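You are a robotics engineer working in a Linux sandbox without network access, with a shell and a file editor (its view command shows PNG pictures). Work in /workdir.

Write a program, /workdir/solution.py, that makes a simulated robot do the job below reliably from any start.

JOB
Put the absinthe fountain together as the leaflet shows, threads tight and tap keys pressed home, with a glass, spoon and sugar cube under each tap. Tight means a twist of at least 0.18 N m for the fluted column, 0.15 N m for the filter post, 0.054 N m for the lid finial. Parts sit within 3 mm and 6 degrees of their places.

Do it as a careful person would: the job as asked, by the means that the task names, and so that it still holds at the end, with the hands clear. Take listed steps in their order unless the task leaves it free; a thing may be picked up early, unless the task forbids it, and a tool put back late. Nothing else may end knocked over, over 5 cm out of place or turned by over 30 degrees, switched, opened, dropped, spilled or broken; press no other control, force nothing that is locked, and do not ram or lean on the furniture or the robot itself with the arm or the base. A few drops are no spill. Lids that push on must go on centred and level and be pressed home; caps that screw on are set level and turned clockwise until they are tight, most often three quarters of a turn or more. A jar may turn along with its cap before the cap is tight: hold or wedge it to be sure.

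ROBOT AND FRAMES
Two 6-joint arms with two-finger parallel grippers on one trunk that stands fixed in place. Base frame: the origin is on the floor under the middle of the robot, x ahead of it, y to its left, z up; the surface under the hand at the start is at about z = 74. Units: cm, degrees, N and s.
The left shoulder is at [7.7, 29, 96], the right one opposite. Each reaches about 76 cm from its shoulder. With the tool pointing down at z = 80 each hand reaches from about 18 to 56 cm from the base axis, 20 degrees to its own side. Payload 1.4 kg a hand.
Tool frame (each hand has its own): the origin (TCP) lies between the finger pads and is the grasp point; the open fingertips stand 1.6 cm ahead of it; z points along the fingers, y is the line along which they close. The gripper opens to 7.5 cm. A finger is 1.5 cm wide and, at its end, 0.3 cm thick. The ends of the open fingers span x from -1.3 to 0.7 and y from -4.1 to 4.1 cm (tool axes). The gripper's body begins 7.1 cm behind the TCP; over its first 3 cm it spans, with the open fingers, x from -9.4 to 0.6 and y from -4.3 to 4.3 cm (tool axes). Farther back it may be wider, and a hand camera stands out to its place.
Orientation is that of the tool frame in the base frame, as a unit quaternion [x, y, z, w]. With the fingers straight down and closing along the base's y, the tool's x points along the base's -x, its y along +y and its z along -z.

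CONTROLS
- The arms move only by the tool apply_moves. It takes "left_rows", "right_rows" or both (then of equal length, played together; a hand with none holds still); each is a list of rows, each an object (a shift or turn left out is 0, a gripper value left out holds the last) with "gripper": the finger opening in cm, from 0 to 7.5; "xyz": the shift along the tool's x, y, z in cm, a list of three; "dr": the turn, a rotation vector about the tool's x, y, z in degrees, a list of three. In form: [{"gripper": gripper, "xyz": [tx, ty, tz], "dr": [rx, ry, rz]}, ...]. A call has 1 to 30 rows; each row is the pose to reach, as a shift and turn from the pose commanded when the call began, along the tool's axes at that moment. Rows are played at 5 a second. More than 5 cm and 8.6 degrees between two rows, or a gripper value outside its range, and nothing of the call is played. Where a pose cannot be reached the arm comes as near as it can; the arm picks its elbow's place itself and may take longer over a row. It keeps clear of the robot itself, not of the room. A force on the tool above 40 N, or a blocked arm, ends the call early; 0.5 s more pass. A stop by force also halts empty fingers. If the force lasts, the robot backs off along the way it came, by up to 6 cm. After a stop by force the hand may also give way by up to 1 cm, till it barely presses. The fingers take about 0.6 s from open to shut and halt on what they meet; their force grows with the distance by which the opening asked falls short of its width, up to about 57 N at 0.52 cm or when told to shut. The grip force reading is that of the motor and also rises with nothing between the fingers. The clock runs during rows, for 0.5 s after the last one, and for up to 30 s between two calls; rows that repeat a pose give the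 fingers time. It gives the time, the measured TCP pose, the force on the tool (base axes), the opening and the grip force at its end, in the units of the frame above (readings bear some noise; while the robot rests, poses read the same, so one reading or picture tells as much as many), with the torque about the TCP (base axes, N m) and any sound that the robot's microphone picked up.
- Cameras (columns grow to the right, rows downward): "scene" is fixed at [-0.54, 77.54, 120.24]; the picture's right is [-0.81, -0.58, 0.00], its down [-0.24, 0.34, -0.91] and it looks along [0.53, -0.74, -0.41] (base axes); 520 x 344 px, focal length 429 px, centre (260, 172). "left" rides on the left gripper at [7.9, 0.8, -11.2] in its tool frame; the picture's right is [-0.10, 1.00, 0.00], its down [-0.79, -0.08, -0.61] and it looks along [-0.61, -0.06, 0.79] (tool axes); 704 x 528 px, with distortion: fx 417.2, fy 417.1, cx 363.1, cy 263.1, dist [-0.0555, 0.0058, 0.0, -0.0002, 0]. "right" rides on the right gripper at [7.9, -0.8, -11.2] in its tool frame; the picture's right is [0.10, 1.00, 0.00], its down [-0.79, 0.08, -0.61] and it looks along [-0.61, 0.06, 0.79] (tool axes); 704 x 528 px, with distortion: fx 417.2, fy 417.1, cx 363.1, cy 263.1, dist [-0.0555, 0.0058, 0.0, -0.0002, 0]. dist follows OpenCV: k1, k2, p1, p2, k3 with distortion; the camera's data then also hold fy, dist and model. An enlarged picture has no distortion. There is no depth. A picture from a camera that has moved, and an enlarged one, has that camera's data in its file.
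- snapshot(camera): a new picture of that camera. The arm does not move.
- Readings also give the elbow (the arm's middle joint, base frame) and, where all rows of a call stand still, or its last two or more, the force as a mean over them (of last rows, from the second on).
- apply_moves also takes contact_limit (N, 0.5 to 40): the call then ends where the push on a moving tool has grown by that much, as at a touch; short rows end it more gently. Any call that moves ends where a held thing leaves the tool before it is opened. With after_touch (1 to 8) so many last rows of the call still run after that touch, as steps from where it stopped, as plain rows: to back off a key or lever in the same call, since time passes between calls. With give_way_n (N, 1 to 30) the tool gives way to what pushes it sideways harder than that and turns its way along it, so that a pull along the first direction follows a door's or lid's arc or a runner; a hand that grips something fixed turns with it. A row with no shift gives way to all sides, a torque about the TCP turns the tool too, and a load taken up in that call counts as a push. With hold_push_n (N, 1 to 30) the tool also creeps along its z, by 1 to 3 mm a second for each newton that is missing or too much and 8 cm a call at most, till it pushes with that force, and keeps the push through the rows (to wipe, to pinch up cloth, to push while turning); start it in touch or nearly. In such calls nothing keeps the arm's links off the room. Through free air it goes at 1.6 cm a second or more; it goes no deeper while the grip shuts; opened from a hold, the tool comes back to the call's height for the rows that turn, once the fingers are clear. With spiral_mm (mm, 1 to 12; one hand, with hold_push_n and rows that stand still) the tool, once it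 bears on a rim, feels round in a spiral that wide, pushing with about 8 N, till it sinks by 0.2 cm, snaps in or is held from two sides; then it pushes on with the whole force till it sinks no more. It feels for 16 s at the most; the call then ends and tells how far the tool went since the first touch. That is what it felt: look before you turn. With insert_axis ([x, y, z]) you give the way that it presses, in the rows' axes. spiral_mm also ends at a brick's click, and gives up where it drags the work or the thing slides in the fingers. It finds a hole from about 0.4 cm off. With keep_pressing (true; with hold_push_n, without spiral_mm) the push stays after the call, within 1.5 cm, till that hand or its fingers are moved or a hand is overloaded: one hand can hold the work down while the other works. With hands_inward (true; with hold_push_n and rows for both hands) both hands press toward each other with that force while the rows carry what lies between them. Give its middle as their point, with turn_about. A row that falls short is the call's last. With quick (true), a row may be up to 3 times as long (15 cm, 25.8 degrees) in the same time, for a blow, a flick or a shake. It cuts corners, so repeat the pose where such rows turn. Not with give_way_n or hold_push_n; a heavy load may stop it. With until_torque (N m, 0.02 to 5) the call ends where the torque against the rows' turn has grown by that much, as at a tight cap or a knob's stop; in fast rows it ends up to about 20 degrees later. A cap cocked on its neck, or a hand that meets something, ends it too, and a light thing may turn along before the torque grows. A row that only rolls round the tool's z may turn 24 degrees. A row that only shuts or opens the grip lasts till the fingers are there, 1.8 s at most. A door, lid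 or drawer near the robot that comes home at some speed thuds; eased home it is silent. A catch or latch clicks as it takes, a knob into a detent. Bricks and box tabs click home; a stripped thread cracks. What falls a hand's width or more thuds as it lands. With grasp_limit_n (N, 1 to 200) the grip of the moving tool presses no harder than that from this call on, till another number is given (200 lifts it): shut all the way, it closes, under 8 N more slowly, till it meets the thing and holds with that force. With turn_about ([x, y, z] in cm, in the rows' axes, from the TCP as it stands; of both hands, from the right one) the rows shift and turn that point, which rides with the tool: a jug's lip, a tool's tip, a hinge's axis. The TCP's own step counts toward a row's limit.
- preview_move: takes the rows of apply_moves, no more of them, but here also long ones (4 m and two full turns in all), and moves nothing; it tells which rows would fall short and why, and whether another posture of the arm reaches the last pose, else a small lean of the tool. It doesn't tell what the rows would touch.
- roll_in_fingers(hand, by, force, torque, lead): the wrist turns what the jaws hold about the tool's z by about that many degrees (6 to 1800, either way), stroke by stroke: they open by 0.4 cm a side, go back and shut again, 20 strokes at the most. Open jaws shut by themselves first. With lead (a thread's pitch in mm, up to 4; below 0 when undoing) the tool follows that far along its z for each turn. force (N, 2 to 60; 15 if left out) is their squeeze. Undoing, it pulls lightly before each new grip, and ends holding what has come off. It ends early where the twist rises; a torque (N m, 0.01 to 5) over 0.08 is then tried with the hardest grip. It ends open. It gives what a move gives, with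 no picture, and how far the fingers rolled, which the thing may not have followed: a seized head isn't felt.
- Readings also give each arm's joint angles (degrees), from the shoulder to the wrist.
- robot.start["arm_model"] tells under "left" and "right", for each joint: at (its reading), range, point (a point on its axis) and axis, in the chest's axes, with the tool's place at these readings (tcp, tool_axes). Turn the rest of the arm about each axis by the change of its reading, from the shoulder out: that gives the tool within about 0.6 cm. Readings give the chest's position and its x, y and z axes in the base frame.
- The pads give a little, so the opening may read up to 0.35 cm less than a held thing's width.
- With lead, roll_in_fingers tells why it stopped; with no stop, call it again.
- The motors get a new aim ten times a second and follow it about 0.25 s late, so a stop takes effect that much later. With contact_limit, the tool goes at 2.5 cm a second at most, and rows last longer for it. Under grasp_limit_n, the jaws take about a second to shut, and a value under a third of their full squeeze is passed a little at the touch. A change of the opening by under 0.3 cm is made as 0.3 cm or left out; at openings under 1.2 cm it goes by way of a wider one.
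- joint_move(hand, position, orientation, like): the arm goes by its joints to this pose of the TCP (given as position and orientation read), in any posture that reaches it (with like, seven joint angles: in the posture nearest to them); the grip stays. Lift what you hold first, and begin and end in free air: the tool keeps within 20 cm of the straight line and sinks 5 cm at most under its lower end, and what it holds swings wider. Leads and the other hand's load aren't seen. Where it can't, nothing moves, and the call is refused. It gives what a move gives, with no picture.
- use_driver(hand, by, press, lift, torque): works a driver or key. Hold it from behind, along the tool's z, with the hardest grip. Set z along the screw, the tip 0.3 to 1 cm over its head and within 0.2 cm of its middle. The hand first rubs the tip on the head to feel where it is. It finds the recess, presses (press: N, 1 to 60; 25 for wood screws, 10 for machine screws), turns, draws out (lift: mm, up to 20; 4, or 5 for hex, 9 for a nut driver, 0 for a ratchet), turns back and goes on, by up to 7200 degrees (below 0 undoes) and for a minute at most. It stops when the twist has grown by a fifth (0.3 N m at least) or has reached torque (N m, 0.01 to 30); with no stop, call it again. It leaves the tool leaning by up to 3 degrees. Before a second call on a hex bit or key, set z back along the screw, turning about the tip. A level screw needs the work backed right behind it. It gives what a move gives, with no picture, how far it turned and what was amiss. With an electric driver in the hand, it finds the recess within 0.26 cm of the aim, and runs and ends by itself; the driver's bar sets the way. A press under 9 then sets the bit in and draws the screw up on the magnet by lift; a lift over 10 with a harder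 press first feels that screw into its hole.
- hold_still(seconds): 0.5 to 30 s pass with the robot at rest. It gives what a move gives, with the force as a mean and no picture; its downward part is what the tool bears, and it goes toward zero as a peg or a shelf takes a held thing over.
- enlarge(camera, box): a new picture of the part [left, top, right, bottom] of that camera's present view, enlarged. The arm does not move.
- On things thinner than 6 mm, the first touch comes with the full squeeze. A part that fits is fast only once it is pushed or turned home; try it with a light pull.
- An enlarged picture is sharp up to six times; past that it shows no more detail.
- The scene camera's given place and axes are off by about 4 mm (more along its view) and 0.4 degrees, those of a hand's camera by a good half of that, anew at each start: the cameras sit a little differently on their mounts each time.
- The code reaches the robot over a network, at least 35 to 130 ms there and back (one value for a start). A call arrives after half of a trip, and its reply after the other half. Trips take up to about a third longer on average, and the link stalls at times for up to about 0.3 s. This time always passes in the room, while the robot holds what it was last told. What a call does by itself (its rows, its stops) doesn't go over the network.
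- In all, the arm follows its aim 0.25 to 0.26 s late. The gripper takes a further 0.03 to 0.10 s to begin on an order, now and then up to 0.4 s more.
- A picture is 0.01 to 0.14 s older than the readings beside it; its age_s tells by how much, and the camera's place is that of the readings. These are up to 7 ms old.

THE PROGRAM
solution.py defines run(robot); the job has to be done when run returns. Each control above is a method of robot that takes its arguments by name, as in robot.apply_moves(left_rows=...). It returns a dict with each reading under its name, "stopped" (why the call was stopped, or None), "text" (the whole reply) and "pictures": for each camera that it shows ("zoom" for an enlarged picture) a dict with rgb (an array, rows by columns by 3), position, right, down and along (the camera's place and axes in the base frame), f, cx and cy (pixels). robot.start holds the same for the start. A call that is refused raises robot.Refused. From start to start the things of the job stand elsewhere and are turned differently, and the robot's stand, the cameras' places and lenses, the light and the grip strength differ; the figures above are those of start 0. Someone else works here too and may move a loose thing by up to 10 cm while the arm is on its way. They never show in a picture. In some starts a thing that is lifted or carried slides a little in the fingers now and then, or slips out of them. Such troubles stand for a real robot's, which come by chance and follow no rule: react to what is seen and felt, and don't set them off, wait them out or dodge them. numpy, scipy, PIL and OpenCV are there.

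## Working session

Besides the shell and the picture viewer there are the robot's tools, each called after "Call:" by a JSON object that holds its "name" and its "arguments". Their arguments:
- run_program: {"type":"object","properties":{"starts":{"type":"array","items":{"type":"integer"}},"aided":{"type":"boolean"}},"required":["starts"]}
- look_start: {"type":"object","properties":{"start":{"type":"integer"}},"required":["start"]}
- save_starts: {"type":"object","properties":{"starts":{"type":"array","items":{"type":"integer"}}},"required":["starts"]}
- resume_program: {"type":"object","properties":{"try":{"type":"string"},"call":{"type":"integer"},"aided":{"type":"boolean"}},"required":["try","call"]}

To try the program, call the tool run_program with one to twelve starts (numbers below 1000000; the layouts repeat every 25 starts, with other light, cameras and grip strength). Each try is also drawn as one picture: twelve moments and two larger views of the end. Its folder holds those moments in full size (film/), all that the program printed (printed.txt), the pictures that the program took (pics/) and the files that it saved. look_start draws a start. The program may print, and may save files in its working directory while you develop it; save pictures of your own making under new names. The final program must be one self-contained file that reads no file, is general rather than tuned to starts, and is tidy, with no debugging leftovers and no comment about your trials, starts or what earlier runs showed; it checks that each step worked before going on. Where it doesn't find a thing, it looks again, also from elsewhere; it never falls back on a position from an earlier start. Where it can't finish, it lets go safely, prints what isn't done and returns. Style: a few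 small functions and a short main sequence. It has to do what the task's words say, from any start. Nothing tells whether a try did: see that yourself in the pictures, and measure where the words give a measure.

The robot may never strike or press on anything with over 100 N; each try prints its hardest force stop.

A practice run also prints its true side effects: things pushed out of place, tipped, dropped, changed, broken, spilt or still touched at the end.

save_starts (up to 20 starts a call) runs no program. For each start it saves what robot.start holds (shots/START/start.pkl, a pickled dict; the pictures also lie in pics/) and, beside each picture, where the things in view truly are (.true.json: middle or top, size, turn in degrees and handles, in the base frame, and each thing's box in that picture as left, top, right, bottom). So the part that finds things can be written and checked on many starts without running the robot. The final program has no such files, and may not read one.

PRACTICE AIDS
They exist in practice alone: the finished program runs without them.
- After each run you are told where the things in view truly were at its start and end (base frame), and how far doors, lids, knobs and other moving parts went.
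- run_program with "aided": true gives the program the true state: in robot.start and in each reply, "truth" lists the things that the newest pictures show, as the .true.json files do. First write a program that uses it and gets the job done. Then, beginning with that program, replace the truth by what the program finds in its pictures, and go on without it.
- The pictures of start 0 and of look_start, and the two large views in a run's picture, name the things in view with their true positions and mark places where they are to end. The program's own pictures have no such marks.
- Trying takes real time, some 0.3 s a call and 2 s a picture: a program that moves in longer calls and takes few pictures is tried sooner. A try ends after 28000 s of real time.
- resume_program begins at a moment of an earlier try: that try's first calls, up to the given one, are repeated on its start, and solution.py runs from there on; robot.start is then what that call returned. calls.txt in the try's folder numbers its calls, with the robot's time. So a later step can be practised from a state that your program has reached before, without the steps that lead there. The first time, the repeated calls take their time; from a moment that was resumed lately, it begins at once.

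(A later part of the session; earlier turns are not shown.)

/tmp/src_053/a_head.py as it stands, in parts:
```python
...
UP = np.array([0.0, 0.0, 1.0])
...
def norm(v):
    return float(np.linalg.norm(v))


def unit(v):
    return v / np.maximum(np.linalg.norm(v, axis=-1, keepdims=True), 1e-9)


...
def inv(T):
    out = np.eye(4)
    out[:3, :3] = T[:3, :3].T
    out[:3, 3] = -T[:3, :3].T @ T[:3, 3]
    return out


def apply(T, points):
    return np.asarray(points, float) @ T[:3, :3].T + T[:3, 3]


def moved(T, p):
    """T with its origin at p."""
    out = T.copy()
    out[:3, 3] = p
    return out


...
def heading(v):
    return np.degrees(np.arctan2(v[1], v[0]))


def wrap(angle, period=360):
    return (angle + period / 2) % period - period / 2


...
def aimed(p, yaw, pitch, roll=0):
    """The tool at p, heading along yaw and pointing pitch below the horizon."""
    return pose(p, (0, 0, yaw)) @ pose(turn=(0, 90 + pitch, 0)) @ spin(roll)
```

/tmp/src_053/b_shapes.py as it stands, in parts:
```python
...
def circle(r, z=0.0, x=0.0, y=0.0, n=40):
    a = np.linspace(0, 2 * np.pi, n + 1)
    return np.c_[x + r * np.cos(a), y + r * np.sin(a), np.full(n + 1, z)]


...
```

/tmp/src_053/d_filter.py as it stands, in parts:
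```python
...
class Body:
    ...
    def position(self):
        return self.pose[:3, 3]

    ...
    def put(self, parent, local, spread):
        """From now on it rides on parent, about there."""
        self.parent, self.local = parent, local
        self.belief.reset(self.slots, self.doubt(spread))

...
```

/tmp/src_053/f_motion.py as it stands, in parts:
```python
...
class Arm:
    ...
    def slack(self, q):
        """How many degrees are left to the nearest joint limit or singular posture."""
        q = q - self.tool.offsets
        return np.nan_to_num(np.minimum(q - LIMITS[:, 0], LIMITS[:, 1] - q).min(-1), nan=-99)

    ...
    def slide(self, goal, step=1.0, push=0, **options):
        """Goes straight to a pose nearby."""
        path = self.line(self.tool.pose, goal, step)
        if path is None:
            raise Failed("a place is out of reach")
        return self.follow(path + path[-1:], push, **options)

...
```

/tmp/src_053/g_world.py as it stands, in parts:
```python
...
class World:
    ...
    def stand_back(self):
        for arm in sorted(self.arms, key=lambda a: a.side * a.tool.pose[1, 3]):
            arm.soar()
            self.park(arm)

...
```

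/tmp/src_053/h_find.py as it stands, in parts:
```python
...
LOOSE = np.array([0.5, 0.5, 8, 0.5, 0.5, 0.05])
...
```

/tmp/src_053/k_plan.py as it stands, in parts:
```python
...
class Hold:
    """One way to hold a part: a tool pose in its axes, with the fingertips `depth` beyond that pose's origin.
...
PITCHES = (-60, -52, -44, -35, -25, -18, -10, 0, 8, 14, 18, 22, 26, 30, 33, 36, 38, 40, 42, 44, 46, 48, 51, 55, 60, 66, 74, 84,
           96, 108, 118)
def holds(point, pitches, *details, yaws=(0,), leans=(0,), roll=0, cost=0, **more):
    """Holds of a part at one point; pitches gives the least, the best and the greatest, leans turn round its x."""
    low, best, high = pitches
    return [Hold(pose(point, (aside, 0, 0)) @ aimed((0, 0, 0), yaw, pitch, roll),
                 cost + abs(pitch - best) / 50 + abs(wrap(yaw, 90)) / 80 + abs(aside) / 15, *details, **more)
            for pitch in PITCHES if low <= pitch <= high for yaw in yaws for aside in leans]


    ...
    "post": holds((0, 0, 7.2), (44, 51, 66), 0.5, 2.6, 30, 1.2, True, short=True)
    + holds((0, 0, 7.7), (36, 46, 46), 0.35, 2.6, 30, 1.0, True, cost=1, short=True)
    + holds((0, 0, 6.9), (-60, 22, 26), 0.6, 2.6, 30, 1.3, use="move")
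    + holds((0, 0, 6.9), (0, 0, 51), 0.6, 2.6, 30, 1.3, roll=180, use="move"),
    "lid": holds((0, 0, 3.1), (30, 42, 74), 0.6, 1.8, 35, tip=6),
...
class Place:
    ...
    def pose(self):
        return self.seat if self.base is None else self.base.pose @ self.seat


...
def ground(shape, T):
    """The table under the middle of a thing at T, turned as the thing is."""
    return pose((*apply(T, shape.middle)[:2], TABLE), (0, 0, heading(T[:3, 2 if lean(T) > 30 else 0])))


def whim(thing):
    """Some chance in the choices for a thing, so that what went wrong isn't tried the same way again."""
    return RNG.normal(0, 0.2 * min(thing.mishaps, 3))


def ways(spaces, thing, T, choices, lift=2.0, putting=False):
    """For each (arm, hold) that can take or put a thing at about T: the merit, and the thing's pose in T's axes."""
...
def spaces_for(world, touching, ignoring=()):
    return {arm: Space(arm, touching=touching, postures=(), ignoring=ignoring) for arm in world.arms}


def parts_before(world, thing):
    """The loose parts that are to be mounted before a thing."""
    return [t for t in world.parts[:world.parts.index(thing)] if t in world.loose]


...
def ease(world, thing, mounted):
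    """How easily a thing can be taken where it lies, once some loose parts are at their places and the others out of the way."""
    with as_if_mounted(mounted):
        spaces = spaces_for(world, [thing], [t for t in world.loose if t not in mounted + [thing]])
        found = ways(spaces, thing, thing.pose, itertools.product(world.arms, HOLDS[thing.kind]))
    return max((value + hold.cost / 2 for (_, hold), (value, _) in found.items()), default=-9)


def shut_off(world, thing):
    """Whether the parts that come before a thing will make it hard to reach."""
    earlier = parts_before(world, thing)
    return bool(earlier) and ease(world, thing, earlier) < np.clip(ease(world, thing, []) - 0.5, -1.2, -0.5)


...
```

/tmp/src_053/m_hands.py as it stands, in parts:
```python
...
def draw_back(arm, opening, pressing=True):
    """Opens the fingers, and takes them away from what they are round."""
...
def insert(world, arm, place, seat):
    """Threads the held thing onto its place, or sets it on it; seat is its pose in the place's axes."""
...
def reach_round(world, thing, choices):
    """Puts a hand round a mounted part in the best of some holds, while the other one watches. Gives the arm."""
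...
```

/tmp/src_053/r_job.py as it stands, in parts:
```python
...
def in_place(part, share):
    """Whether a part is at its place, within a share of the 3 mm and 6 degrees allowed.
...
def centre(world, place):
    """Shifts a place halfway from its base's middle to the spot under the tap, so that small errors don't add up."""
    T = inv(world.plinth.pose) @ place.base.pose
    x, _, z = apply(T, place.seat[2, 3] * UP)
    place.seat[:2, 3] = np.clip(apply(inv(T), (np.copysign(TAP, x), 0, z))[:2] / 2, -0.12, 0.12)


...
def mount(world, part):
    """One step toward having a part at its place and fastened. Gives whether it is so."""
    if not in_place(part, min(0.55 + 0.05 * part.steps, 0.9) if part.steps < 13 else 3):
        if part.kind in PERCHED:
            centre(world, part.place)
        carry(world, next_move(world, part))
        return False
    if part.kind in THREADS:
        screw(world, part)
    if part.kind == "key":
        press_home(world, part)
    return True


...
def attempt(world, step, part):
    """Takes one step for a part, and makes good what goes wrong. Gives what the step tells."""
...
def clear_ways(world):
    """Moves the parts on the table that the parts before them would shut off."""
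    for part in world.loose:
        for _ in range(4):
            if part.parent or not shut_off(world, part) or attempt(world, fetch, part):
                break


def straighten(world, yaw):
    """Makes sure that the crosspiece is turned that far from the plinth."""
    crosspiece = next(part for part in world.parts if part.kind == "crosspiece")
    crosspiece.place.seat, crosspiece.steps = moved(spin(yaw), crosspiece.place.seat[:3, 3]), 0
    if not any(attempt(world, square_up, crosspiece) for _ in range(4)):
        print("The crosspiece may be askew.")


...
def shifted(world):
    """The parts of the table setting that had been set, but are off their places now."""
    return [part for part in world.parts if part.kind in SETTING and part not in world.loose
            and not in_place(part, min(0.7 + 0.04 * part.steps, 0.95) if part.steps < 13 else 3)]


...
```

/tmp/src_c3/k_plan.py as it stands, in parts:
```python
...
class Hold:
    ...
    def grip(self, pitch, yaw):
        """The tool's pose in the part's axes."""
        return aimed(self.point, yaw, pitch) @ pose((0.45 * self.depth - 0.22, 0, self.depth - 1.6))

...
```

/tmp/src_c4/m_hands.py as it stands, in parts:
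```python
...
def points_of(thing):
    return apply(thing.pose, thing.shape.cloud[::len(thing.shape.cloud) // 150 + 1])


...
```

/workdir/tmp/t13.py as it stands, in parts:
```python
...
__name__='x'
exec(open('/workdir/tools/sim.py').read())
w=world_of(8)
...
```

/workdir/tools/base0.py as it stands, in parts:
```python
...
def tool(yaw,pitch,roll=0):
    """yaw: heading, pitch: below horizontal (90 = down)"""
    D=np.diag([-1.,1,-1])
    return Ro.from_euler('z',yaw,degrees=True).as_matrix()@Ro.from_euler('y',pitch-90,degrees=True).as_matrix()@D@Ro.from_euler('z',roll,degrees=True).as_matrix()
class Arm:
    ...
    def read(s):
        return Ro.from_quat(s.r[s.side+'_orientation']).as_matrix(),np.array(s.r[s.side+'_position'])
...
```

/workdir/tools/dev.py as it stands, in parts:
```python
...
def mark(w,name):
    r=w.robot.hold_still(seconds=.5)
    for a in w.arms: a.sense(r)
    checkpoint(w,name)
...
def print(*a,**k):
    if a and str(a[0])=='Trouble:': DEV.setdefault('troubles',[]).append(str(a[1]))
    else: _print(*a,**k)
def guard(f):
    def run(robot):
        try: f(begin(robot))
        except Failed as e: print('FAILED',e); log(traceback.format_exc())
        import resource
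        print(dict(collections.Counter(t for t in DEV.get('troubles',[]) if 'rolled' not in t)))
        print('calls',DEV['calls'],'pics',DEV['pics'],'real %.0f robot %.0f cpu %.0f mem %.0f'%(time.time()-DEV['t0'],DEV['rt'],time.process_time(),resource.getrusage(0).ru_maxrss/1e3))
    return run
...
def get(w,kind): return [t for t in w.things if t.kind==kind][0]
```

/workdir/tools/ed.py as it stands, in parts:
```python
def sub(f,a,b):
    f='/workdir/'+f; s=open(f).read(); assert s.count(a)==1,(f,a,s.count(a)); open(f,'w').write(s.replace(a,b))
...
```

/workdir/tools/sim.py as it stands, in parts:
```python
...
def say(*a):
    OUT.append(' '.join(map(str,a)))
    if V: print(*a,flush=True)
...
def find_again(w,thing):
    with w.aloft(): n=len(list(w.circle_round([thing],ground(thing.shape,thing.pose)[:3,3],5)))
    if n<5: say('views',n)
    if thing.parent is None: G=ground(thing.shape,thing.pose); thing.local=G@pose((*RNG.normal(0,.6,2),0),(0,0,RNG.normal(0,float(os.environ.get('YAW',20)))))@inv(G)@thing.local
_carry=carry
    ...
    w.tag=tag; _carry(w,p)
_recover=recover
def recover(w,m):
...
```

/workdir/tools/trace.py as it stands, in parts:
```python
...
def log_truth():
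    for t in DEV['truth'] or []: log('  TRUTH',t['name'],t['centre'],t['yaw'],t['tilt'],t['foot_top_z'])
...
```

```bash
cd /workdir && export OMP_NUM_THREADS=1 OPENBLAS_NUM_THREADS=1 && cat >> src/m_hands.py <<'E'


# ---------------------------------------------------------------- drawing things into reach

SMALL = ("finial", "key", "sugar")
# How far from a shoulder the plinth and a small part may be, and how far the plinth may be shifted.
PLINTH_REACH, PART_REACH, LEEWAY = 61.5, 68.3, 4.3


def toward_arm(world, point):
    """The level way from a point to the nearer shoulder."""
    return min(((arm.shoulder.position - point) * (1, 1, 0) for arm in world.arms), key=norm)


def pulls(thing, point, shift, pitches, rolls, *details):
    """Holds at a point of a thing from which it can be drawn along a shift."""
    back = inv(ground(thing.shape, thing.pose))
    return [Hold(back @ aimed(point, heading(-shift) + yaw, pitch, roll), abs(yaw) / 30 + abs(wrap(roll, 90)) / 40, *details,
                 use="grab") for yaw, pitch, roll in itertools.product(range(-30, 31, 10), pitches, rolls)]


def drag(world, thing, shift, choices, push=0):
    """Draws a thing over the table, and finds where it has got to. The aim leads by as much as the arm gives way."""
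    free = ways(spaces_for(world, [thing]), thing, pose(shift) @ thing.pose, itertools.product(world.arms, choices), 0)
    arm = reach_round(world, thing, [hold for _, hold in free])
    arm.grip(0, arm.hold.squeeze)
    start, lead = arm.tool.pose, 0
    for _ in range(6):
        arm.slide(pose(lead * shift) @ start, 0.4, push)
        share = (arm.tool.pose - start)[:3, 3] @ shift / (shift @ shift)
        if share > 0.92:
            break
        lead = min(lead + 1 - share, 1 + 4 / norm(shift))
    thing.put(None, pose(share * shift) @ thing.pose, LOOSE)
    draw_back(arm, arm.hold.opening)
    find_again(world, thing)


def rake_in(world, part):
    """Draws a small part nearer with the flat of the shut fingers."""
    points, shift = points_of(part), 6 * unit(toward_arm(world, part.centre))
    top = np.r_[part.centre[:2], points[:, 2].max() + 0.3]
    drag(world, part, shift, pulls(part, top, shift, PITCHES[12:18], (90, -90, 75, -75, 60, -60), 1.3, 0, 20, 0, True), 2)


def haul(world, plinth, shift):
    """Draws the plinth along by its stud."""
    drag(world, plinth, shift, pulls(plinth, plinth.position + 3.8 * UP, shift, PITCHES[14:23], [0], 0.8, 0.78, 50, 2.6))
E
python3 - <<'E'
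import sys; sys.path.insert(0,'tools')
from ed import *
sub('src/k_plan.py','''True, cost=1, short=True)
''','''True, cost=1, short=True)
    + holds((0, 0, 7.7), (30, 33, 33), 0.35, 2.6, 30, 1.0, True, cost=3, short=True)
''')
sub('src/k_plan.py','''    earlier = parts_before(world, thing)
    return bool(earlier) and ease(world, thing, earlier) < np.clip(ease(world, thing, []) - 0.5, -1.2, -0.5)''',
'''    earlier, now = parts_before(world, thing), ease(world, thing, [])
    return bool(earlier) and now > -9 and ease(world, thing, earlier) < np.clip(now - 0.5, -1.2, -0.5)''')
sub('src/r_job.py','''    if not in_place(part, min(0.55''','''    if part.kind in SMALL and part.parent is None and norm(toward_arm(world, part.centre)) > PART_REACH and part.steps < 8:
        return rake_in(world, part)
    if not in_place(part, min(0.55''')
sub('src/r_job.py','''def straighten(world, yaw):''','''def gap_to(plinth, spot, thing):
    """How far a thing would be from the plinth, if that stood at a spot."""
    return (abs(apply(inv(moved(plinth.pose, spot)), points_of(thing))[:, :2]) - (15, 5.5)).max(1).min()


def bring_near(world, plinth):
    """Draws the plinth a little nearer, if the fountain's top would be out of reach. Small parts make way for it."""
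    far, large = norm(toward_arm(world, plinth.position)), [t for t in world.things[1:] if t.kind not in SMALL]
    spot = min(plinth.position + circle(min(far - PLINTH_REACH + 1.5, LEEWAY), n=48),
               key=lambda p: norm(toward_arm(world, p)) - 2 * min(1.5, *(gap_to(plinth, p, t) for t in large)))
    for _ in range(8 if far > PLINTH_REACH else 0):
        shift = (spot - plinth.position) * (1, 1, 0)
        near = [part for part in world.loose if part.kind in SMALL and gap_to(plinth, spot, part) < 2]
        if norm(shift) < 0.9:
            break
        attempt(world, fetch, near[0]) if near else attempt(world, lambda *both: haul(*both, shift), plinth)


def straighten(world, yaw):''')
sub('src/r_job.py','''again."""
    clear_ways(world)''','''again."""
    bring_near(world, world.plinth)
    clear_ways(world)''')
sub('tools/sim.py','''_recover=recover''','''_drag=drag
def drag(w,t,shift,*a):
    w.tag='drag'; _rr=reach_round
    def rr(*b):
        arm=_rr(*b); T=arm.tool.pose; say('DRAG',t.kind,shift.round(1),arm.name,'p%.0f y%.0f x %s slack %.0f'%(np.degrees(np.arcsin(-T[2,2])),heading(T[:3,2]),T[:3,0].round(2),arm.slack(arm.tool.angles)),'tip',apply(T,(0.22,0,1.6)).round(1),';'); return arm
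    globals()['reach_round']=rr
    try: _drag(w,t,shift,*a)
    finally: globals()['reach_round']=_rr
_recover=recover''')
sub('tools/sim.py',"    if thing.parent is None: G=","    if thing.parent is None and thing is not w.plinth: G=")
E
V=1 timeout 500 python3 tools/sim.py 8 2>&1 | tail -70
```

```text
key:rG/-4>
DRAG plinth [-3.7 -2.1  0. ] right p46 y30 x [-0.62 -0.36 -0.69] slack 24 tip [66.4  0.6 77. ] ;
foot:l44/-0
colu:l40/-0
knop:r44/-0
cros:l36/-1
gask:r42/-1
bowl:l26/-0
post:l22/-5>
post:r36/-2
lid:l33/-1
fini:r8/-0
DRAG key [-6.  -0.5  0. ] left p33 y15 x [ 0.25 -0.97 -0.  ] slack 13 tip [78.6 35.7 75. ] ;
key:lG/-5>
key:r-18/-3>
key:r-0/-0
key:r8/-0
sauc:r40/-1
sauc:r40/-1
glas:r22/-0
glas:r22/-0
spoo:r66/-1
spoo:r66/-1
suga:r40/-1
suga:r74/-3>
suga:r40/-1
8 OK 48s key:rG/-4> DRAG plinth [-3.7 -2.1  0. ] right p46 y30 x [-0.62 -0.36 -0.69] slack 24 tip [66.4  0.6 77. ] ; foot:l44/-0 colu:l40/-0 knop:r44/-0 cros:l36/-1 gask:r42/-1 bowl:l26/-0 post:l22/-5> post:r36/-2 lid:l33/-1 fini:r8/-0 DRAG key [-6.  -0.5  0. ] left p33 y15 x [ 0.25 -0.97 -0.  ] slack 13 tip [78.6 35.7 75. ] ; key:lG/-5> key:r-18/-3> key:r-0/-0 key:r8/-0 sauc:r40/-1x2 glas:r22/-0x2 spoo:r66/-1x2 suga:r40/-1 suga:r74/-3> suga:r40/-1
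```

```bash
cd /workdir && cat > solution.py <<'E'
exec(open('/workdir/tools/dev.py').read())
def short(w):
    log_truth(); bring_near(w,w.plinth); mark(w,'near'); log_truth()
    bowl=get(w,'bowl'); key=max((t for t in w.things if t.kind=='key'),key=lambda t:t.position[0])
    for t in (bowl,):
        for _ in range(2):
            if attempt(w,fetch,t): break
    mark(w,'bowl'); print('key',key.centre,norm(toward_arm(w,key.centre)))
    attempt(w,rake_in,key); log_truth(); print('key',key.centre,norm(toward_arm(w,key.centre)))
    w.stand_back()
run=guard(short)
E
```

```text
(no output)
```

Call:
{"name": "run_program", "arguments": {"starts": [8,33,58], "aided": true}}

```text
start 8: the program ran to its end; ended at 344 s after 168 calls; force stops 0; side effects: none; picture: runs/055_start8/film.png
truly, at the start (base frame, cm): marble plinth middle [65.3, 0.4, 76.5], turned 113.0 degrees; bell foot middle [51.1, 23.9, 75.1], turned -93.0 degrees; green knop middle [36.0, -14.8, 74.8], turned -70.0 degrees; tap crosspiece middle [37.5, 0.2, 75.5], turned -89.0 degrees; rubber gasket middle [50.2, -4.3, 75.6], turned -87.0 degrees; fountain bowl middle [69.3, 26.3, 78.5], turned 178.0 degrees; domed lid middle [54.9, 35.1, 76.2], turned 177.0 degrees; pewter saucer middle [46.8, -13.2, 74.7], turned 19.0 degrees; absinthe glass middle [67.0, -20.5, 79.2], turned -90.0 degrees; slotted spoon middle [40.0, -29.5, 75.6], turned -90.0 degrees; sugar cube middle [45.8, 3.0, 74.7], turned -157.0 degrees; pewter saucer middle [57.9, -32.2, 74.7], turned -96.0 degrees; absinthe glass middle [67.6, -33.1, 79.2], turned -108.0 degrees; slotted spoon middle [45.4, -29.5, 75.6], turned -90.0 degrees; sugar cube middle [35.2, -36.5, 74.7], turned 170.0 degrees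; fluted column middle [38.1, 32.3, 84.6], turned -79.0 degrees
truly, at the end (base frame, cm): marble plinth middle [61.5, -1.5, 76.5], turned 111.0 degrees; bell foot middle [51.1, 23.9, 75.1], turned -93.0 degrees; green knop middle [36.0, -14.8, 74.8], turned -70.0 degrees; tap crosspiece middle [37.5, 0.2, 75.5], turned -89.0 degrees; rubber gasket middle [50.2, -4.3, 75.6], turned -87.0 degrees; fountain bowl middle [69.3, 26.3, 78.5], turned 178.0 degrees; domed lid middle [54.9, 35.1, 76.2], turned 177.0 degrees; pewter saucer middle [46.8, -13.2, 74.7], turned 19.0 degrees; absinthe glass middle [67.0, -20.5, 79.2], turned -90.0 degrees; slotted spoon middle [40.0, -29.5, 75.6], turned -90.0 degrees; sugar cube middle [45.8, 3.0, 74.7], turned -157.0 degrees; pewter saucer middle [57.9, -32.2, 74.7], turned -96.0 degrees; absinthe glass middle [67.6, -33.1, 79.2], turned -108.0 degrees; slotted spoon middle [45.4, -29.5, 75.6], turned -90.0 degrees; sugar cube middle [35.2, -36.5, 74.7], turned 170.0 degrees; fluted column middle [38.1, 32.3, 84.6], turned -79.0 degrees
key [76.87 35.79 74.61] 71.96180018639099
key [76.86 35.79 74.61] 71.96129457709091
{'found no way to move the bowl': 2, "can't reach the key": 1}
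calls 168 pics 66 real 252 robot 185 cpu 40 mem 328

start 33: the program ran to its end; ended at 345 s after 176 calls; force stops 0; side effects: none; picture: runs/055_start33/film.png
truly, at the start (base frame, cm): marble plinth middle [65.3, 0.4, 76.5], turned 113.0 degrees; bell foot middle [51.1, 23.9, 75.1], turned -93.0 degrees; green knop middle [35.9, -14.8, 74.8], turned -70.0 degrees; tap crosspiece middle [37.5, 0.2, 75.5], turned -89.0 degrees; rubber gasket middle [50.2, -4.3, 75.6], turned -87.0 degrees; fountain bowl middle [69.3, 26.2, 78.5], turned 178.0 degrees; domed lid middle [54.9, 35.1, 76.2], turned 177.0 degrees; pewter saucer middle [46.8, -13.3, 74.7], turned 19.0 degrees; absinthe glass middle [67.0, -20.5, 79.2], turned -90.0 degrees; slotted spoon middle [40.0, -29.5, 75.6], turned -90.0 degrees; sugar cube middle [45.8, 3.0, 74.7], turned -157.0 degrees; pewter saucer middle [57.9, -32.2, 74.7], turned -96.0 degrees; absinthe glass middle [67.6, -33.1, 79.2], turned -108.0 degrees; slotted spoon middle [45.4, -29.5, 75.6], turned -90.0 degrees; sugar cube middle [35.2, -36.5, 74.7], turned 170.0 degrees; fluted column middle [38.2, 32.3, 84.6], turned -79.0 degrees
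truly, at the end (base frame, cm): marble plinth middle [61.5, -1.6, 76.5], turned 111.0 degrees; bell foot middle [51.1, 23.9, 75.1], turned -93.0 degrees; green knop middle [35.9, -14.8, 74.8], turned -70.0 degrees; tap crosspiece middle [37.5, 0.2, 75.5], turned -89.0 degrees; rubber gasket middle [50.2, -4.3, 75.6], turned -87.0 degrees; fountain bowl middle [66.2, 34.1, 78.5], turned -179.0 degrees; domed lid middle [54.9, 35.1, 76.2], turned 177.0 degrees; pewter saucer middle [46.8, -13.3, 74.7], turned 19.0 degrees; absinthe glass middle [67.0, -20.5, 79.2], turned -90.0 degrees; slotted spoon middle [40.0, -29.5, 75.6], turned -90.0 degrees; sugar cube middle [45.8, 3.0, 74.7], turned -157.0 degrees; pewter saucer middle [57.9, -32.2, 74.7], turned -96.0 degrees; absinthe glass middle [67.6, -33.1, 79.2], turned -108.0 degrees; slotted spoon middle [45.4, -29.5, 75.6], turned -90.0 degrees; sugar cube middle [35.2, -36.5, 74.7], turned 170.0 degrees; fluted column middle [38.2, 32.3, 84.6], turned -79.0 degrees
key [77.07 35.83 74.7 ] 71.74765434798437
key [77.07 35.83 74.7 ] 71.74937494513401
{"can't reach the key": 1}
calls 176 pics 66 real 229 robot 190 cpu 40 mem 326

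start 58: the program ran to its end; ended at 341 s after 169 calls; force stops 0; side effects: none; picture: runs/055_start58/film.png
truly, at the start (base frame, cm): marble plinth middle [65.3, 0.4, 76.5], turned 113.0 degrees; green knop middle [35.9, -14.8, 74.8], turned -70.0 degrees; tap crosspiece middle [37.5, 0.2, 75.5], turned -89.0 degrees; rubber gasket middle [50.2, -4.3, 75.6], turned -87.0 degrees; fountain bowl middle [69.3, 26.2, 78.5], turned 178.0 degrees; domed lid middle [54.9, 35.1, 76.2], turned 177.0 degrees; pewter saucer middle [46.8, -13.3, 74.7], turned 19.0 degrees; absinthe glass middle [67.0, -20.5, 79.2], turned -90.0 degrees; slotted spoon middle [40.0, -29.5, 75.6], turned -90.0 degrees; sugar cube middle [45.8, 3.0, 74.7], turned -157.0 degrees; pewter saucer middle [57.9, -32.2, 74.7], turned -96.0 degrees; absinthe glass middle [67.6, -33.1, 79.2], turned -108.0 degrees; slotted spoon middle [45.4, -29.5, 75.6], turned -90.0 degrees; sugar cube middle [35.2, -36.5, 74.7], turned 170.0 degrees; fluted column middle [38.2, 32.3, 84.6], turned -79.0 degrees; tap key middle [49.3, 9.6, 74.7], turned -149.0 degrees
truly, at the end (base frame, cm): marble plinth middle [61.6, -1.6, 76.5], turned 111.0 degrees; green knop middle [35.9, -14.8, 74.8], turned -70.0 degrees; tap crosspiece middle [37.5, 0.2, 75.5], turned -89.0 degrees; fountain bowl middle [69.3, 26.2, 78.5], turned 178.0 degrees; domed lid middle [54.9, 35.1, 76.2], turned 177.0 degrees; pewter saucer middle [46.8, -13.3, 74.7], turned 19.0 degrees; absinthe glass middle [67.0, -20.5, 79.2], turned -90.0 degrees; slotted spoon middle [40.0, -29.5, 75.6], turned -90.0 degrees; pewter saucer middle [57.9, -32.2, 74.7], turned -96.0 degrees; absinthe glass middle [67.6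, -33.1, 79.2], turned -108.0 degrees; slotted spoon middle [45.4, -29.5, 75.6], turned -90.0 degrees; sugar cube middle [35.2, -36.5, 74.7], turned 170.0 degrees; fluted column middle [38.2, 32.3, 84.6], turned -79.0 degrees; filter post middle [56.9, 19.6, 75.3], turned -111.0 degrees; lid finial middle [52.8, -25.2, 74.9], turned 130.0 degrees; tap key middle [76.1, 35.7, 74.7], turned 31.0 degrees
key [76.68 35.9  74.68] 71.82611285999371
key [76.67 35.91 74.68] 71.82672187095831
{'a thing slipped from the fingers': 1, 'found no way to move the bowl': 2, "can't reach the key": 1}
calls 169 pics 66 real 279 robot 184 cpu 40 mem 328
```

```bash
cd /workdir && for s in 8 58; do grep -av "see \|TRUTH\|YAW" runs/055_start$s/log.txt | awk '/carry|find_again key/{f=1} f' | grep -aE "slide|grip|find_again|CHECK" | tail -22 | cut -c1-150 | head -16; echo; done; printf "exec(open('/workdir/tools/dev.py').read())\nrun=guard(whole)\n" > solution.py
```

```text
[118] find_again key at [ 42.36 -19.55  75.02] lean 103
[124] slide right miss [-0.06  0.02  0.  ] 0.0deg (1.0,) F[-4.5 -2.3  1. ]
[126] slide right miss [-0.   -0.08 -0.03] 0.2deg (1.0,) F[-4.3 -2.6  0.3]
[127] grip right (0, 50) -> 0.74 48.9N
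[128] slide right miss [0.03 0.02 0.  ] 0.1deg (0.4, 0) F[2.5 2.1 0.7]
[129] slide right miss [1.05 0.87 0.03] 3.0deg (0.4, 0) F[ 8.   3.2 -5.3]
[130] slide right miss [0.86 0.68 0.03] 2.8deg (0.4, 0) F[ 6.5  3.  -4.8]
[132] grip right (3.38,) -> 3.42 0.0N
[133] slide right miss [-0.19 -0.17 -0.32] 0.8deg (0.7,) F[ 2.7  1.3 -0.6]
[154] find_again plinth at [62.37 -1.4  73.98] lean 0
[155] CHECKPOINT near
[162] CHECKPOINT bowl

[94] grip right (4.4,) -> 4.37 0.0N
[95] slide right miss [ 0.1  -0.03 -0.01] 0.2deg (0.7,) F[1.5 0.9 0.2]
[118] find_again key at [47.39 -6.13 75.09] lean 103
[123] slide right miss [-0.1  -0.06 -0.13] 0.3deg (1.0,) F[-4.2 -2.1  0.6]
[125] slide right miss [0.1  0.08 0.16] 0.2deg (1.0,) F[-5.7 -3.7  0.9]
[126] slide right miss [0.11 0.06 0.08] 0.4deg (1.0,) F[16.2  9.5 -4.4]
[127] slide right miss [-0.17 -0.12 -0.15] 0.6deg (1.0,) F[-4.2 -1.5 -0.3]
[128] grip right (0, 50) -> 0.73 49.6N
[129] slide right miss [ 0.01  0.04 -0.02] 0.2deg (0.4, 0) F[ 4.4  1.7 -0.3]
[130] slide right miss [ 1.04  0.85 -0.01] 3.3deg (0.4, 0) F[9.6 4.4 1.6]
[131] slide right miss [0.89 0.69 0.02] 2.9deg (0.4, 0) F[9.4 4.4 0.4]
[133] grip right (3.38,) -> 3.43 0.1N
[134] slide right miss [-0.08 -0.04 -0.22] 0.4deg (0.7,) F[ 7.8  4.8 -1.9]
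[155] find_again plinth at [62.03 -1.43 74.02] lean 0
[156] CHECKPOINT near
[163] CHECKPOINT bowl
```

Call:
{"name": "run_program", "arguments": {"starts": [8,33,58,83], "aided": true}}

```text
start 8: the program ran to its end; ended at 2449 s after 1465 calls; force stops 0; side effects: none; picture: runs/056_start8/film.png
truly, at the start (base frame, cm): marble plinth middle [65.3, 0.4, 76.5], turned 113.0 degrees; bell foot middle [51.1, 23.9, 75.1], turned -93.0 degrees; green knop middle [36.0, -14.8, 74.8], turned -70.0 degrees; tap crosspiece middle [37.5, 0.2, 75.5], turned -89.0 degrees; rubber gasket middle [50.2, -4.3, 75.6], turned -87.0 degrees; fountain bowl middle [69.3, 26.3, 78.5], turned 178.0 degrees; domed lid middle [54.9, 35.1, 76.2], turned 177.0 degrees; pewter saucer middle [46.8, -13.2, 74.7], turned 19.0 degrees; absinthe glass middle [67.0, -20.5, 79.2], turned -90.0 degrees; slotted spoon middle [40.0, -29.5, 75.6], turned -90.0 degrees; sugar cube middle [45.8, 3.0, 74.7], turned -157.0 degrees; pewter saucer middle [57.9, -32.2, 74.7], turned -96.0 degrees; absinthe glass middle [67.6, -33.1, 79.2], turned -108.0 degrees; slotted spoon middle [45.4, -29.5, 75.6], turned -90.0 degrees; sugar cube middle [35.2, -36.5, 74.7], turned 170.0 degrees; fluted column middle [38.1, 32.3, 84.6], turned -79.0 degrees
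truly, at the end (base frame, cm): marble plinth middle [61.8, -1.6, 76.5], turned 112.0 degrees; bell foot middle [61.8, -1.6, 76.7], turned -126.0 degrees; green knop middle [61.7, -1.6, 89.4], turned -128.0 degrees; tap crosspiece middle [61.7, -1.6, 91.7], turned -68.0 degrees; fountain bowl middle [61.7, -1.5, 98.2], turned 139.0 degrees; domed lid middle [61.8, -1.4, 104.2], turned 112.0 degrees; slotted spoon middle [63.0, -11.9, 86.0], turned -158.0 degrees; pewter saucer middle [65.5, -10.8, 75.8], turned -120.0 degrees; absinthe glass middle [65.5, -10.8, 80.6], turned -76.0 degrees; slotted spoon middle [55.5, 6.8, 86.0], turned -158.0 degrees; sugar cube middle [65.4, -10.7, 86.8], turned -72.0 degrees; fluted column middle [61.8, -1.6, 86.6], turned -131.0 degrees; tap key middle [65.5, -10.8, 93.5], turned 111.0 degrees; tap key middle [58.0, 7.7, 93.5], turned 113.0 degrees; peg board middle [39.5, 25.3, 75.4], turned -79.0 degrees; folded red t-shirt middle [14.4, 67.2, 76.9], turned 1.0 degrees
END []
{'missed the column': 1, 'something holds the hand back': 1, 'a place is out of reach': 1, 'stopped in row 4 (right hand): the arm was blocked (hand on something outside); the commanded pose is now the measured one': 1}
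calls 1465 pics 475 real 2666 robot 2493 cpu 123 mem 327

start 33: the program ran to its end; ended at 2490 s after 1597 calls; force stops 0; side effects: none; picture: runs/056_start33/film.png
truly, at the start (base frame, cm): marble plinth middle [65.3, 0.4, 76.5], turned 113.0 degrees; bell foot middle [51.1, 23.9, 75.1], turned -93.0 degrees; green knop middle [35.9, -14.8, 74.8], turned -70.0 degrees; tap crosspiece middle [37.5, 0.2, 75.5], turned -89.0 degrees; rubber gasket middle [50.2, -4.3, 75.6], turned -87.0 degrees; fountain bowl middle [69.3, 26.2, 78.5], turned 178.0 degrees; domed lid middle [54.9, 35.1, 76.2], turned 177.0 degrees; pewter saucer middle [46.8, -13.3, 74.7], turned 19.0 degrees; absinthe glass middle [67.0, -20.5, 79.2], turned -90.0 degrees; slotted spoon middle [40.0, -29.5, 75.6], turned -90.0 degrees; sugar cube middle [45.8, 3.0, 74.7], turned -157.0 degrees; pewter saucer middle [57.9, -32.2, 74.7], turned -96.0 degrees; absinthe glass middle [67.6, -33.1, 79.2], turned -108.0 degrees; slotted spoon middle [45.4, -29.5, 75.6], turned -90.0 degrees; sugar cube middle [35.2, -36.5, 74.7], turned 170.0 degrees; fluted column middle [38.2, 32.3, 84.6], turned -79.0 degrees
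truly, at the end (base frame, cm): marble plinth middle [61.8, -1.4, 76.5], turned 111.0 degrees; bell foot middle [61.7, -1.4, 76.7], turned -118.0 degrees; green knop middle [61.8, -1.4, 89.4], turned -103.0 degrees; tap crosspiece middle [61.8, -1.4, 91.7], turned -68.0 degrees; fountain bowl middle [61.7, -1.4, 98.2], turned 146.0 degrees; domed lid middle [61.8, -1.5, 104.2], turned 142.0 degrees; pewter saucer middle [58.3, 7.9, 75.8], turned 110.0 degrees; absinthe glass middle [58.3, 7.9, 80.6], turned -91.0 degrees; slotted spoon middle [62.9, -11.8, 86.0], turned -159.0 degrees; sugar cube middle [58.3, 7.8, 86.8], turned -159.0 degrees; pewter saucer middle [65.3, -10.8, 75.8], turned -121.0 degrees; absinthe glass middle [65.3, -10.8, 80.6], turned -76.0 degrees; slotted spoon middle [55.8, 6.8, 86.0], turned -159.0 degrees; sugar cube middle [65.5, -10.8, 86.8], turned -68.0 degrees; fluted column middle [61.8, -1.4, 86.6], turned -140.0 degrees; lid finial middle [61.8, -1.5, 107.2], turned -137.0 degrees
END []
{'a thing slipped from the fingers': 2, 'the knop is not where it should be': 1, 'a place is out of reach': 1}
calls 1597 pics 522 real 2465 robot 2342 cpu 129 mem 327

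start 58: the program ran to its end; ended at 2937 s after 1772 calls; force stops 0; side effects: none; picture: runs/056_start58/film.png
truly, at the start (base frame, cm): marble plinth middle [65.3, 0.4, 76.5], turned 113.0 degrees; green knop middle [35.9, -14.8, 74.8], turned -70.0 degrees; tap crosspiece middle [37.5, 0.2, 75.5], turned -89.0 degrees; rubber gasket middle [50.2, -4.3, 75.6], turned -87.0 degrees; fountain bowl middle [69.3, 26.2, 78.5], turned 178.0 degrees; domed lid middle [54.9, 35.1, 76.2], turned 177.0 degrees; pewter saucer middle [46.8, -13.3, 74.7], turned 19.0 degrees; absinthe glass middle [67.0, -20.5, 79.2], turned -90.0 degrees; slotted spoon middle [40.0, -29.5, 75.6], turned -90.0 degrees; sugar cube middle [45.8, 3.0, 74.7], turned -157.0 degrees; pewter saucer middle [57.9, -32.2, 74.7], turned -96.0 degrees; absinthe glass middle [67.6, -33.1, 79.2], turned -108.0 degrees; slotted spoon middle [45.4, -29.5, 75.6], turned -90.0 degrees; sugar cube middle [35.2, -36.5, 74.7], turned 170.0 degrees; fluted column middle [38.2, 32.3, 84.6], turned -79.0 degrees; tap key middle [49.3, 9.6, 74.7], turned -149.0 degrees
truly, at the end (base frame, cm): marble plinth middle [61.9, -1.4, 76.5], turned 111.0 degrees; bell foot middle [61.9, -1.4, 76.7], turned -127.0 degrees; green knop middle [61.9, -1.4, 89.4], turned -115.0 degrees; tap crosspiece middle [62.0, -1.4, 91.7], turned -68.0 degrees; fountain bowl middle [62.0, -1.4, 98.2], turned 143.0 degrees; domed lid middle [62.1, -1.4, 104.2], turned -12.0 degrees; pewter saucer middle [58.2, 7.9, 75.8], turned 35.0 degrees; absinthe glass middle [58.3, 7.9, 80.6], turned -90.0 degrees; slotted spoon middle [63.0, -11.8, 86.0], turned -158.0 degrees; pewter saucer middle [65.5,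 -10.8, 75.8], turned -120.0 degrees; absinthe glass middle [65.6, -10.8, 80.6], turned -76.0 degrees; slotted spoon middle [55.6, 6.8, 86.0], turned -158.0 degrees; sugar cube middle [65.5, -10.7, 86.8], turned -69.0 degrees; fluted column middle [61.9, -1.4, 86.6], turned -136.0 degrees; tap key middle [65.8, -10.6, 93.5], turned 112.0 degrees; tap key middle [58.2, 7.9, 93.5], turned 123.0 degrees
END []
{'missed the column': 2, 'something holds the hand back': 1, 'a thing slipped from the fingers': 5, 'missed the post': 4, 'missed the finial': 1}
calls 1772 pics 572 real 3092 robot 2874 cpu 142 mem 326

start 83: the program ran to its end; ended at 2568 s after 1613 calls; force stops 0; side effects: none; picture: runs/056_start83/film.png
truly, at the start (base frame, cm): marble plinth middle [65.3, 0.4, 76.5], turned 113.0 degrees; bell foot middle [51.1, 23.9, 75.1], turned -93.0 degrees; green knop middle [35.9, -14.8, 74.8], turned -70.0 degrees; tap crosspiece middle [37.5, 0.2, 75.5], turned -89.0 degrees; rubber gasket middle [50.2, -4.3, 75.6], turned -87.0 degrees; fountain bowl middle [69.3, 26.2, 78.5], turned 178.0 degrees; domed lid middle [54.9, 35.1, 76.2], turned 177.0 degrees; pewter saucer middle [46.8, -13.3, 74.7], turned 19.0 degrees; absinthe glass middle [67.0, -20.5, 79.2], turned -90.0 degrees; slotted spoon middle [40.0, -29.5, 75.6], turned -90.0 degrees; sugar cube middle [45.8, 3.0, 74.7], turned -157.0 degrees; pewter saucer middle [57.9, -32.2, 74.7], turned -96.0 degrees; absinthe glass middle [67.6, -33.1, 79.2], turned -108.0 degrees; slotted spoon middle [45.4, -29.5, 75.6], turned -90.0 degrees; sugar cube middle [35.2, -36.5, 74.7], turned 170.0 degrees; fluted column middle [38.2, 32.3, 84.6], turned -79.0 degrees
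truly, at the end (base frame, cm): marble plinth middle [61.5, -1.3, 76.5], turned 114.0 degrees; bell foot middle [61.5, -1.3, 76.7], turned -115.0 degrees; green knop middle [61.6, -1.3, 89.4], turned -115.0 degrees; tap crosspiece middle [61.5, -1.4, 91.7], turned -65.0 degrees; fountain bowl middle [61.5, -1.2, 98.2], turned 146.0 degrees; domed lid middle [61.4, -1.2, 104.2], turned 172.0 degrees; pewter saucer middle [57.4, 7.7, 75.8], turned -3.0 degrees; absinthe glass middle [57.4, 7.8, 80.6], turned -88.0 degrees; slotted spoon middle [63.0, -11.6, 86.0], turned -156.0 degrees; sugar cube middle [57.3, 7.6, 86.8], turned -155.0 degrees; pewter saucer middle [65.6, -10.4, 75.8], turned -118.0 degrees; absinthe glass middle [65.5, -10.4, 80.6], turned -74.0 degrees; slotted spoon middle [54.9, 6.5, 86.0], turned -156.0 degrees; sugar cube middle [65.5, -10.7, 86.8], turned -64.0 degrees; fluted column middle [61.5, -1.3, 86.6], turned -142.0 degrees; lid finial middle [61.4, -1.2, 107.1], turned 67.0 degrees
END []
{'missed the column': 2, 'missed the post': 5, 'missed the finial': 1}
calls 1613 pics 521 real 2569 robot 2411 cpu 137 mem 331
```

```bash
cd /workdir; for s in 8 33 58 83; do echo "== $s"; grep -aE "MISHAP|plan_strokes|find_again|^\[[0-9]+\] off |next_move (post|column|finial|key)" runs/056_start$s/log.txt | cut -c1-170; done | head -190
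```

```text
== 8
[71] next_move key right grab pitch 60 merit -3.8 to [ 42.   -19.45  75.01]
[92] MISHAP the key may have rolled ['attempt', 'fetch', 'carry', 'deliver']
[116] find_again key at [ 42.03 -19.85  74.99] lean 103
[155] find_again plinth at [62.55 -1.33 74.02] lean 0
[192] next_move column left fit pitch 40 merit -0.2 to goal
[242] plan_strokes right pitch 26 arc [336 216]
[260] MISHAP missed the column ['attempt', 'mount', 'mount', 'screw', '<genexpr>', 'stroke']
[268] plan_strokes right pitch 38 arc [ -36 -132]
[333] off column [-0.   -0.02 -0.    0.01  0.01  0.06]
[492] MISHAP a place is out of reach ['attempt', 'mount', 'mount', 'carry', 'deliver', 'draw_back', 'glide', 'slide']
[496] next_move post left move pitch 22 merit -5.5 to [ 54. -10.  74.]
[520] next_move post right fit pitch 36 merit -2.4 to goal
[557] plan_strokes right pitch 36 arc [306 252]
[713] off post [-0.06  0.    0.    0.   -0.01  0.12]
[763] next_move finial right fit pitch 8 merit -0.2 to goal
[799] plan_strokes right pitch 14 arc [330 228]
[842] MISHAP stopped in row 4 (right hand): the arm was blocked (hand on something outside); the commanded pose is now the measured one ['attempt', 'mount', 'mount', 'scr
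[847] plan_strokes right pitch 14 arc [ -30 -132]
[882] off finial [-0.08  0.17 -0.   -0.   -0.01  0.13]
[917] find_again key at [70.22 36.14 75.11] lean 103
[918] next_move key left grab pitch 42 merit -4.6 to [39.28 -2.75 75.01]
[939] MISHAP the key may have rolled ['attempt', 'mount', 'mount', 'carry', 'deliver']
[964] find_again key at [39.14 -3.61 75.12] lean 103
[964] next_move key right fit pitch -18 merit -2.5 to [39.28 -8.75 75.01]
[985] next_move key right fit pitch -0 merit 0.1 to goal
[1042] off key [ 0.23 -0.04 -1.97  0.01 -0.    0.02]
[1085] next_move key right fit pitch 14 merit -0.4 to goal
[1135] off key [-0.08  0.18 -4.31  0.02 -0.01 -0.02]
== 33
[70] next_move key right grab pitch 60 merit -3.8 to [ 51.28 -37.25  75.01]
[90] MISHAP the key may have rolled ['attempt', 'fetch', 'carry', 'deliver']
[109] find_again key at [ 50.86 -37.09  75.14] lean 103
[146] find_again plinth at [62.37 -1.16 74.02] lean 0
[178] next_move column left fit pitch 40 merit -0.2 to goal
[205] plan_strokes right pitch 33 arc [330 222]
[270] MISHAP a thing slipped from the fingers ['attempt', 'mount', 'mount', 'screw', 'stroke', 'follow_s', 'follow', 'follow', 'play']
[276] plan_strokes right pitch 22 arc [ -24 -144]
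[299] off column [ 0.04 -0.02  0.    0.   -0.01  0.01]
[306] MISHAP the knop is not where it should be ['attempt', 'mount', 'mount', 'carry', 'pick', 'pick', 'reach_for', 'confirm']
[327] find_again knop at [ 39.91 -17.51  74.05] lean 1
[345] MISHAP a place is out of reach ['attempt', 'mount', 'mount', 'carry', 'deliver', 'insert', 'align', 'settle', 'glide', 'slide']
[529] next_move post left move pitch 22 merit -5.7 to [46. -6. 74.]
[557] next_move post right fit pitch 36 merit -2.4 to goal
[617] plan_strokes right pitch 36 arc [300 252]
[750] MISHAP a thing slipped from the fingers ['attempt', 'mount', 'mount', 'screw', '<genexpr>', 'stroke', 'follow_s', 'follow', 'follow', 'play']
[752] plan_strokes right pitch 36 arc [ -60 -108]
[804] off post [ 0.01  0.07 -0.   -0.01  0.    0.08]
[851] next_move finial right fit pitch 8 merit -0.2 to goal
[885] plan_strokes right pitch 14 arc [330 228]
[934] off finial [-0.03  0.13 -0.   -0.    0.    0.14]
[969] find_again key at [70.08 36.51 75.07] lean 103
[970] next_move key left grab pitch 44 merit -4.5 to [39.28 -2.75 75.01]
[992] MISHAP the key may have rolled ['attempt', 'mount', 'mount', 'carry', 'deliver']
[1016] find_again key at [39.67 -2.11 75.05] lean 103
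[1016] next_move key right fit pitch -0 merit -0.6 to goal
[1082] off key [ 0.08  0.03 -0.9   0.    0.03  0.01]
[1125] next_move key right fit pitch -0 merit -0.3 to goal
[1176] off key [-0.07  0.14 -2.92  0.02 -0.01 -0.01]
== 58
[73] next_move key right grab pitch 60 merit -3.8 to [44.72 -7.25 75.01]
[94] MISHAP the key may have rolled ['attempt', 'fetch', 'carry', 'deliver']
[117] find_again key at [44.83 -7.3  75.01] lean 103
[152] find_again plinth at [62.15 -1.49 74.02] lean 0
[185] next_move column left fit pitch 40 merit -0.2 to goal
[212] plan_strokes right pitch 26 arc [336 216]
[228] MISHAP missed the column ['attempt', 'mount', 'mount', 'screw', '<genexpr>', 'stroke']
[234] plan_strokes right pitch 36 arc [ -30 -138]
[245] MISHAP something holds the hand back ['attempt', 'mount', 'mount', 'screw', '<genexpr>', 'stroke', 'trim']
[250] plan_strokes right pitch 22 arc [ -24 -144]
[285] MISHAP a thing slipped from the fingers ['attempt', 'mount', 'mount', 'screw', '<genexpr>', 'stroke', 'follow_s', 'follow', 'follow', 'play']
[290] plan_strokes right pitch 36 arc [ -30 -138]
[304] MISHAP missed the column ['attempt', 'mount', 'mount', 'screw', '<genexpr>', 'stroke']
[310] plan_strokes right pitch 26 arc [336 216]
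[320] MISHAP a thing slipped from the fingers ['attempt', 'mount', 'mount', 'screw', '<genexpr>', 'stroke', 'follow_s', 'follow', 'follow', 'play']
[325] plan_strokes right pitch 48 arc [ -48 -120]
[348] off column [ 0.04 -0.03  0.   -0.   -0.06  0.02]
[420] MISHAP a thing slipped from the fingers ['attempt', 'mount', 'mount', 'carry', 'pick', 'pick', 'glide', 'glide', 'slide', 'follow_s', 'follow', 'follow', 'play']
[446] find_again crosspiece at [37.83  0.37 74.02] lean 0
[598] next_move post left move pitch 22 merit -5.8 to [ 54. -10.  74.]
[625] next_move post right fit pitch 36 merit -2.5 to goal
[701] plan_strokes right pitch 36 arc [300 252]
[738] MISHAP missed the post ['attempt', 'mount', 'mount', 'screw', '<genexpr>', 'stroke']
[740] plan_strokes right pitch 36 arc [ -60 -108]
[791] MISHAP missed the post ['attempt', 'mount', 'mount', 'screw', '<genexpr>', 'stroke']
[793] plan_strokes right pitch 36 arc [ -60 -108]
[814] MISHAP missed the post ['attempt', 'mount', 'mount', 'screw', '<genexpr>', 'stroke']
[816] plan_strokes right pitch 36 arc [300 252]
[855] MISHAP a thing slipped from the fingers ['attempt', 'mount', 'mount', 'screw', '<genexpr>', 'stroke', 'follow_s', 'follow', 'follow', 'play']
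[857] plan_strokes right pitch 36 arc [300 252]
[878] MISHAP a thing slipped from the fingers ['attempt', 'mount', 'mount', 'screw', '<genexpr>', 'stroke', 'follow_s', 'follow', 'follow', 'play']
[880] plan_strokes right pitch 36 arc [300 252]
[906] MISHAP missed the post ['attempt', 'mount', 'mount', 'screw', '<genexpr>', 'stroke']
[908] plan_strokes right pitch 36 arc [300 252]
[941] off post [ 0.01 -0.08 -0.   -0.01  0.01  0.12]
[986] next_move finial right fit pitch 8 merit -0.2 to goal
[1025] plan_strokes right pitch 14 arc [324 228]
[1088] MISHAP missed the finial ['attempt', 'mount', 'mount', 'screw', 'stroke']
[1093] plan_strokes right pitch 14 arc [ -36 -132]
[1123] off finial [-0.   -0.07  0.    0.    0.01 -0.02]
[1156] find_again key at [69.9  36.05 75.11] lean 103
[1157] next_move key left grab pitch 42 merit -4.6 to [39.28  1.25 75.01]
[1179] MISHAP the key may have rolled ['attempt', 'mount', 'mount', 'carry', 'deliver']
[1203] find_again key at [40.42 -0.53 75.01] lean 103
[1203] next_move key right fit pitch -18 merit -2.6 to [38.75 -9.28 75.01]
[1225] next_move key right fit pitch -0 merit -0.6 to goal
[1286] off key [ 0.   -0.15  2.27 -0.01 -0.01  0.01]
[1322] next_move key right fit pitch 18 merit -0.2 to goal
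[1375] off key [-0.13  0.21 -3.54  0.02 -0.   -0.  ]
== 83
[73] next_move key right grab pitch 60 merit -3.8 to [44.72 -7.25 75.01]
[95] MISHAP the key may have rolled ['attempt', 'fetch', 'carry', 'deliver']
[118] find_again key at [44.63 -7.49 75.1 ] lean 104
[154] find_again plinth at [62.03 -1.27 74.01] lean 0
[200] next_move column left fit pitch 40 merit -0.2 to goal
[238] plan_strokes right pitch 30 arc [330 216]
[263] MISHAP missed the column ['attempt', 'mount', 'mount', 'screw', '<genexpr>', 'stroke']
[269] plan_strokes right pitch 40 arc [324 228]
[285] MISHAP missed the column ['attempt', 'mount', 'mount', 'screw', '<genexpr>', 'stroke']
[291] plan_strokes left pitch 22 arc [ -90 -192]
[338] off column [-0.08  0.08  0.    0.03  0.02  0.  ]
[505] next_move post left move pitch 22 merit -5.5 to [ 54. -10.  74.]
[531] next_move post right fit pitch 36 merit -2.3 to goal
[571] plan_strokes right pitch 36 arc [300 246]
[588] MISHAP missed the post ['attempt', 'mount', 'mount', 'screw', '<genexpr>', 'stroke']
[590] plan_strokes right pitch 36 arc [ -60 -114]
[612] MISHAP missed the post ['attempt', 'mount', 'mount', 'screw', '<genexpr>', 'stroke']
[614] plan_strokes right pitch 36 arc [ -60 -114]
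[630] MISHAP missed the post ['attempt', 'mount', 'mount', 'screw', '<genexpr>', 'stroke']
[632] plan_strokes right pitch 38 arc [300 252]
[701] MISHAP missed the post ['attempt', 'mount', 'mount', 'screw', '<genexpr>', 'stroke']
[703] plan_strokes right pitch 36 arc [300 246]
[760] MISHAP missed the post ['attempt', 'mount', 'mount', 'screw', '<genexpr>', 'stroke']
[762] plan_strokes right pitch 36 arc [ -60 -114]
[791] off post [ 0.12 -0.05 -0.    0.    0.01  0.11]
[830] next_move finial right fit pitch 8 merit -0.2 to goal
[867] plan_strokes right pitch 14 arc [324 222]
[897] MISHAP missed the finial ['attempt', 'mount', 'mount', 'screw', '<genexpr>', 'stroke']
[902] plan_strokes right pitch 8 arc [324 222]
[935] off finial [ 0.01  0.09  0.   -0.    0.    0.06]
[970] find_again key at [70.65 36.19 75.03] lean 103
[971] next_move key left grab pitch 42 merit -4.6 to [39.28  1.25 75.01]
[993] MISHAP the key may have rolled ['attempt', 'mount', 'mount', 'carry', 'deliver']
[1017] find_again key at [39.7   1.55 75.15] lean 104
[1017] next_move key right fit pitch 8 merit -0.5 to goal
[1076] off key [ 0.13  0.04 -1.14 -0.01  0.04 -0.01]
[1119] next_move key right fit pitch -0 merit -0.5 to goal
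[1164] off key [-0.03  0.1  -3.48  0.01 -0.01 -0.  ]
```

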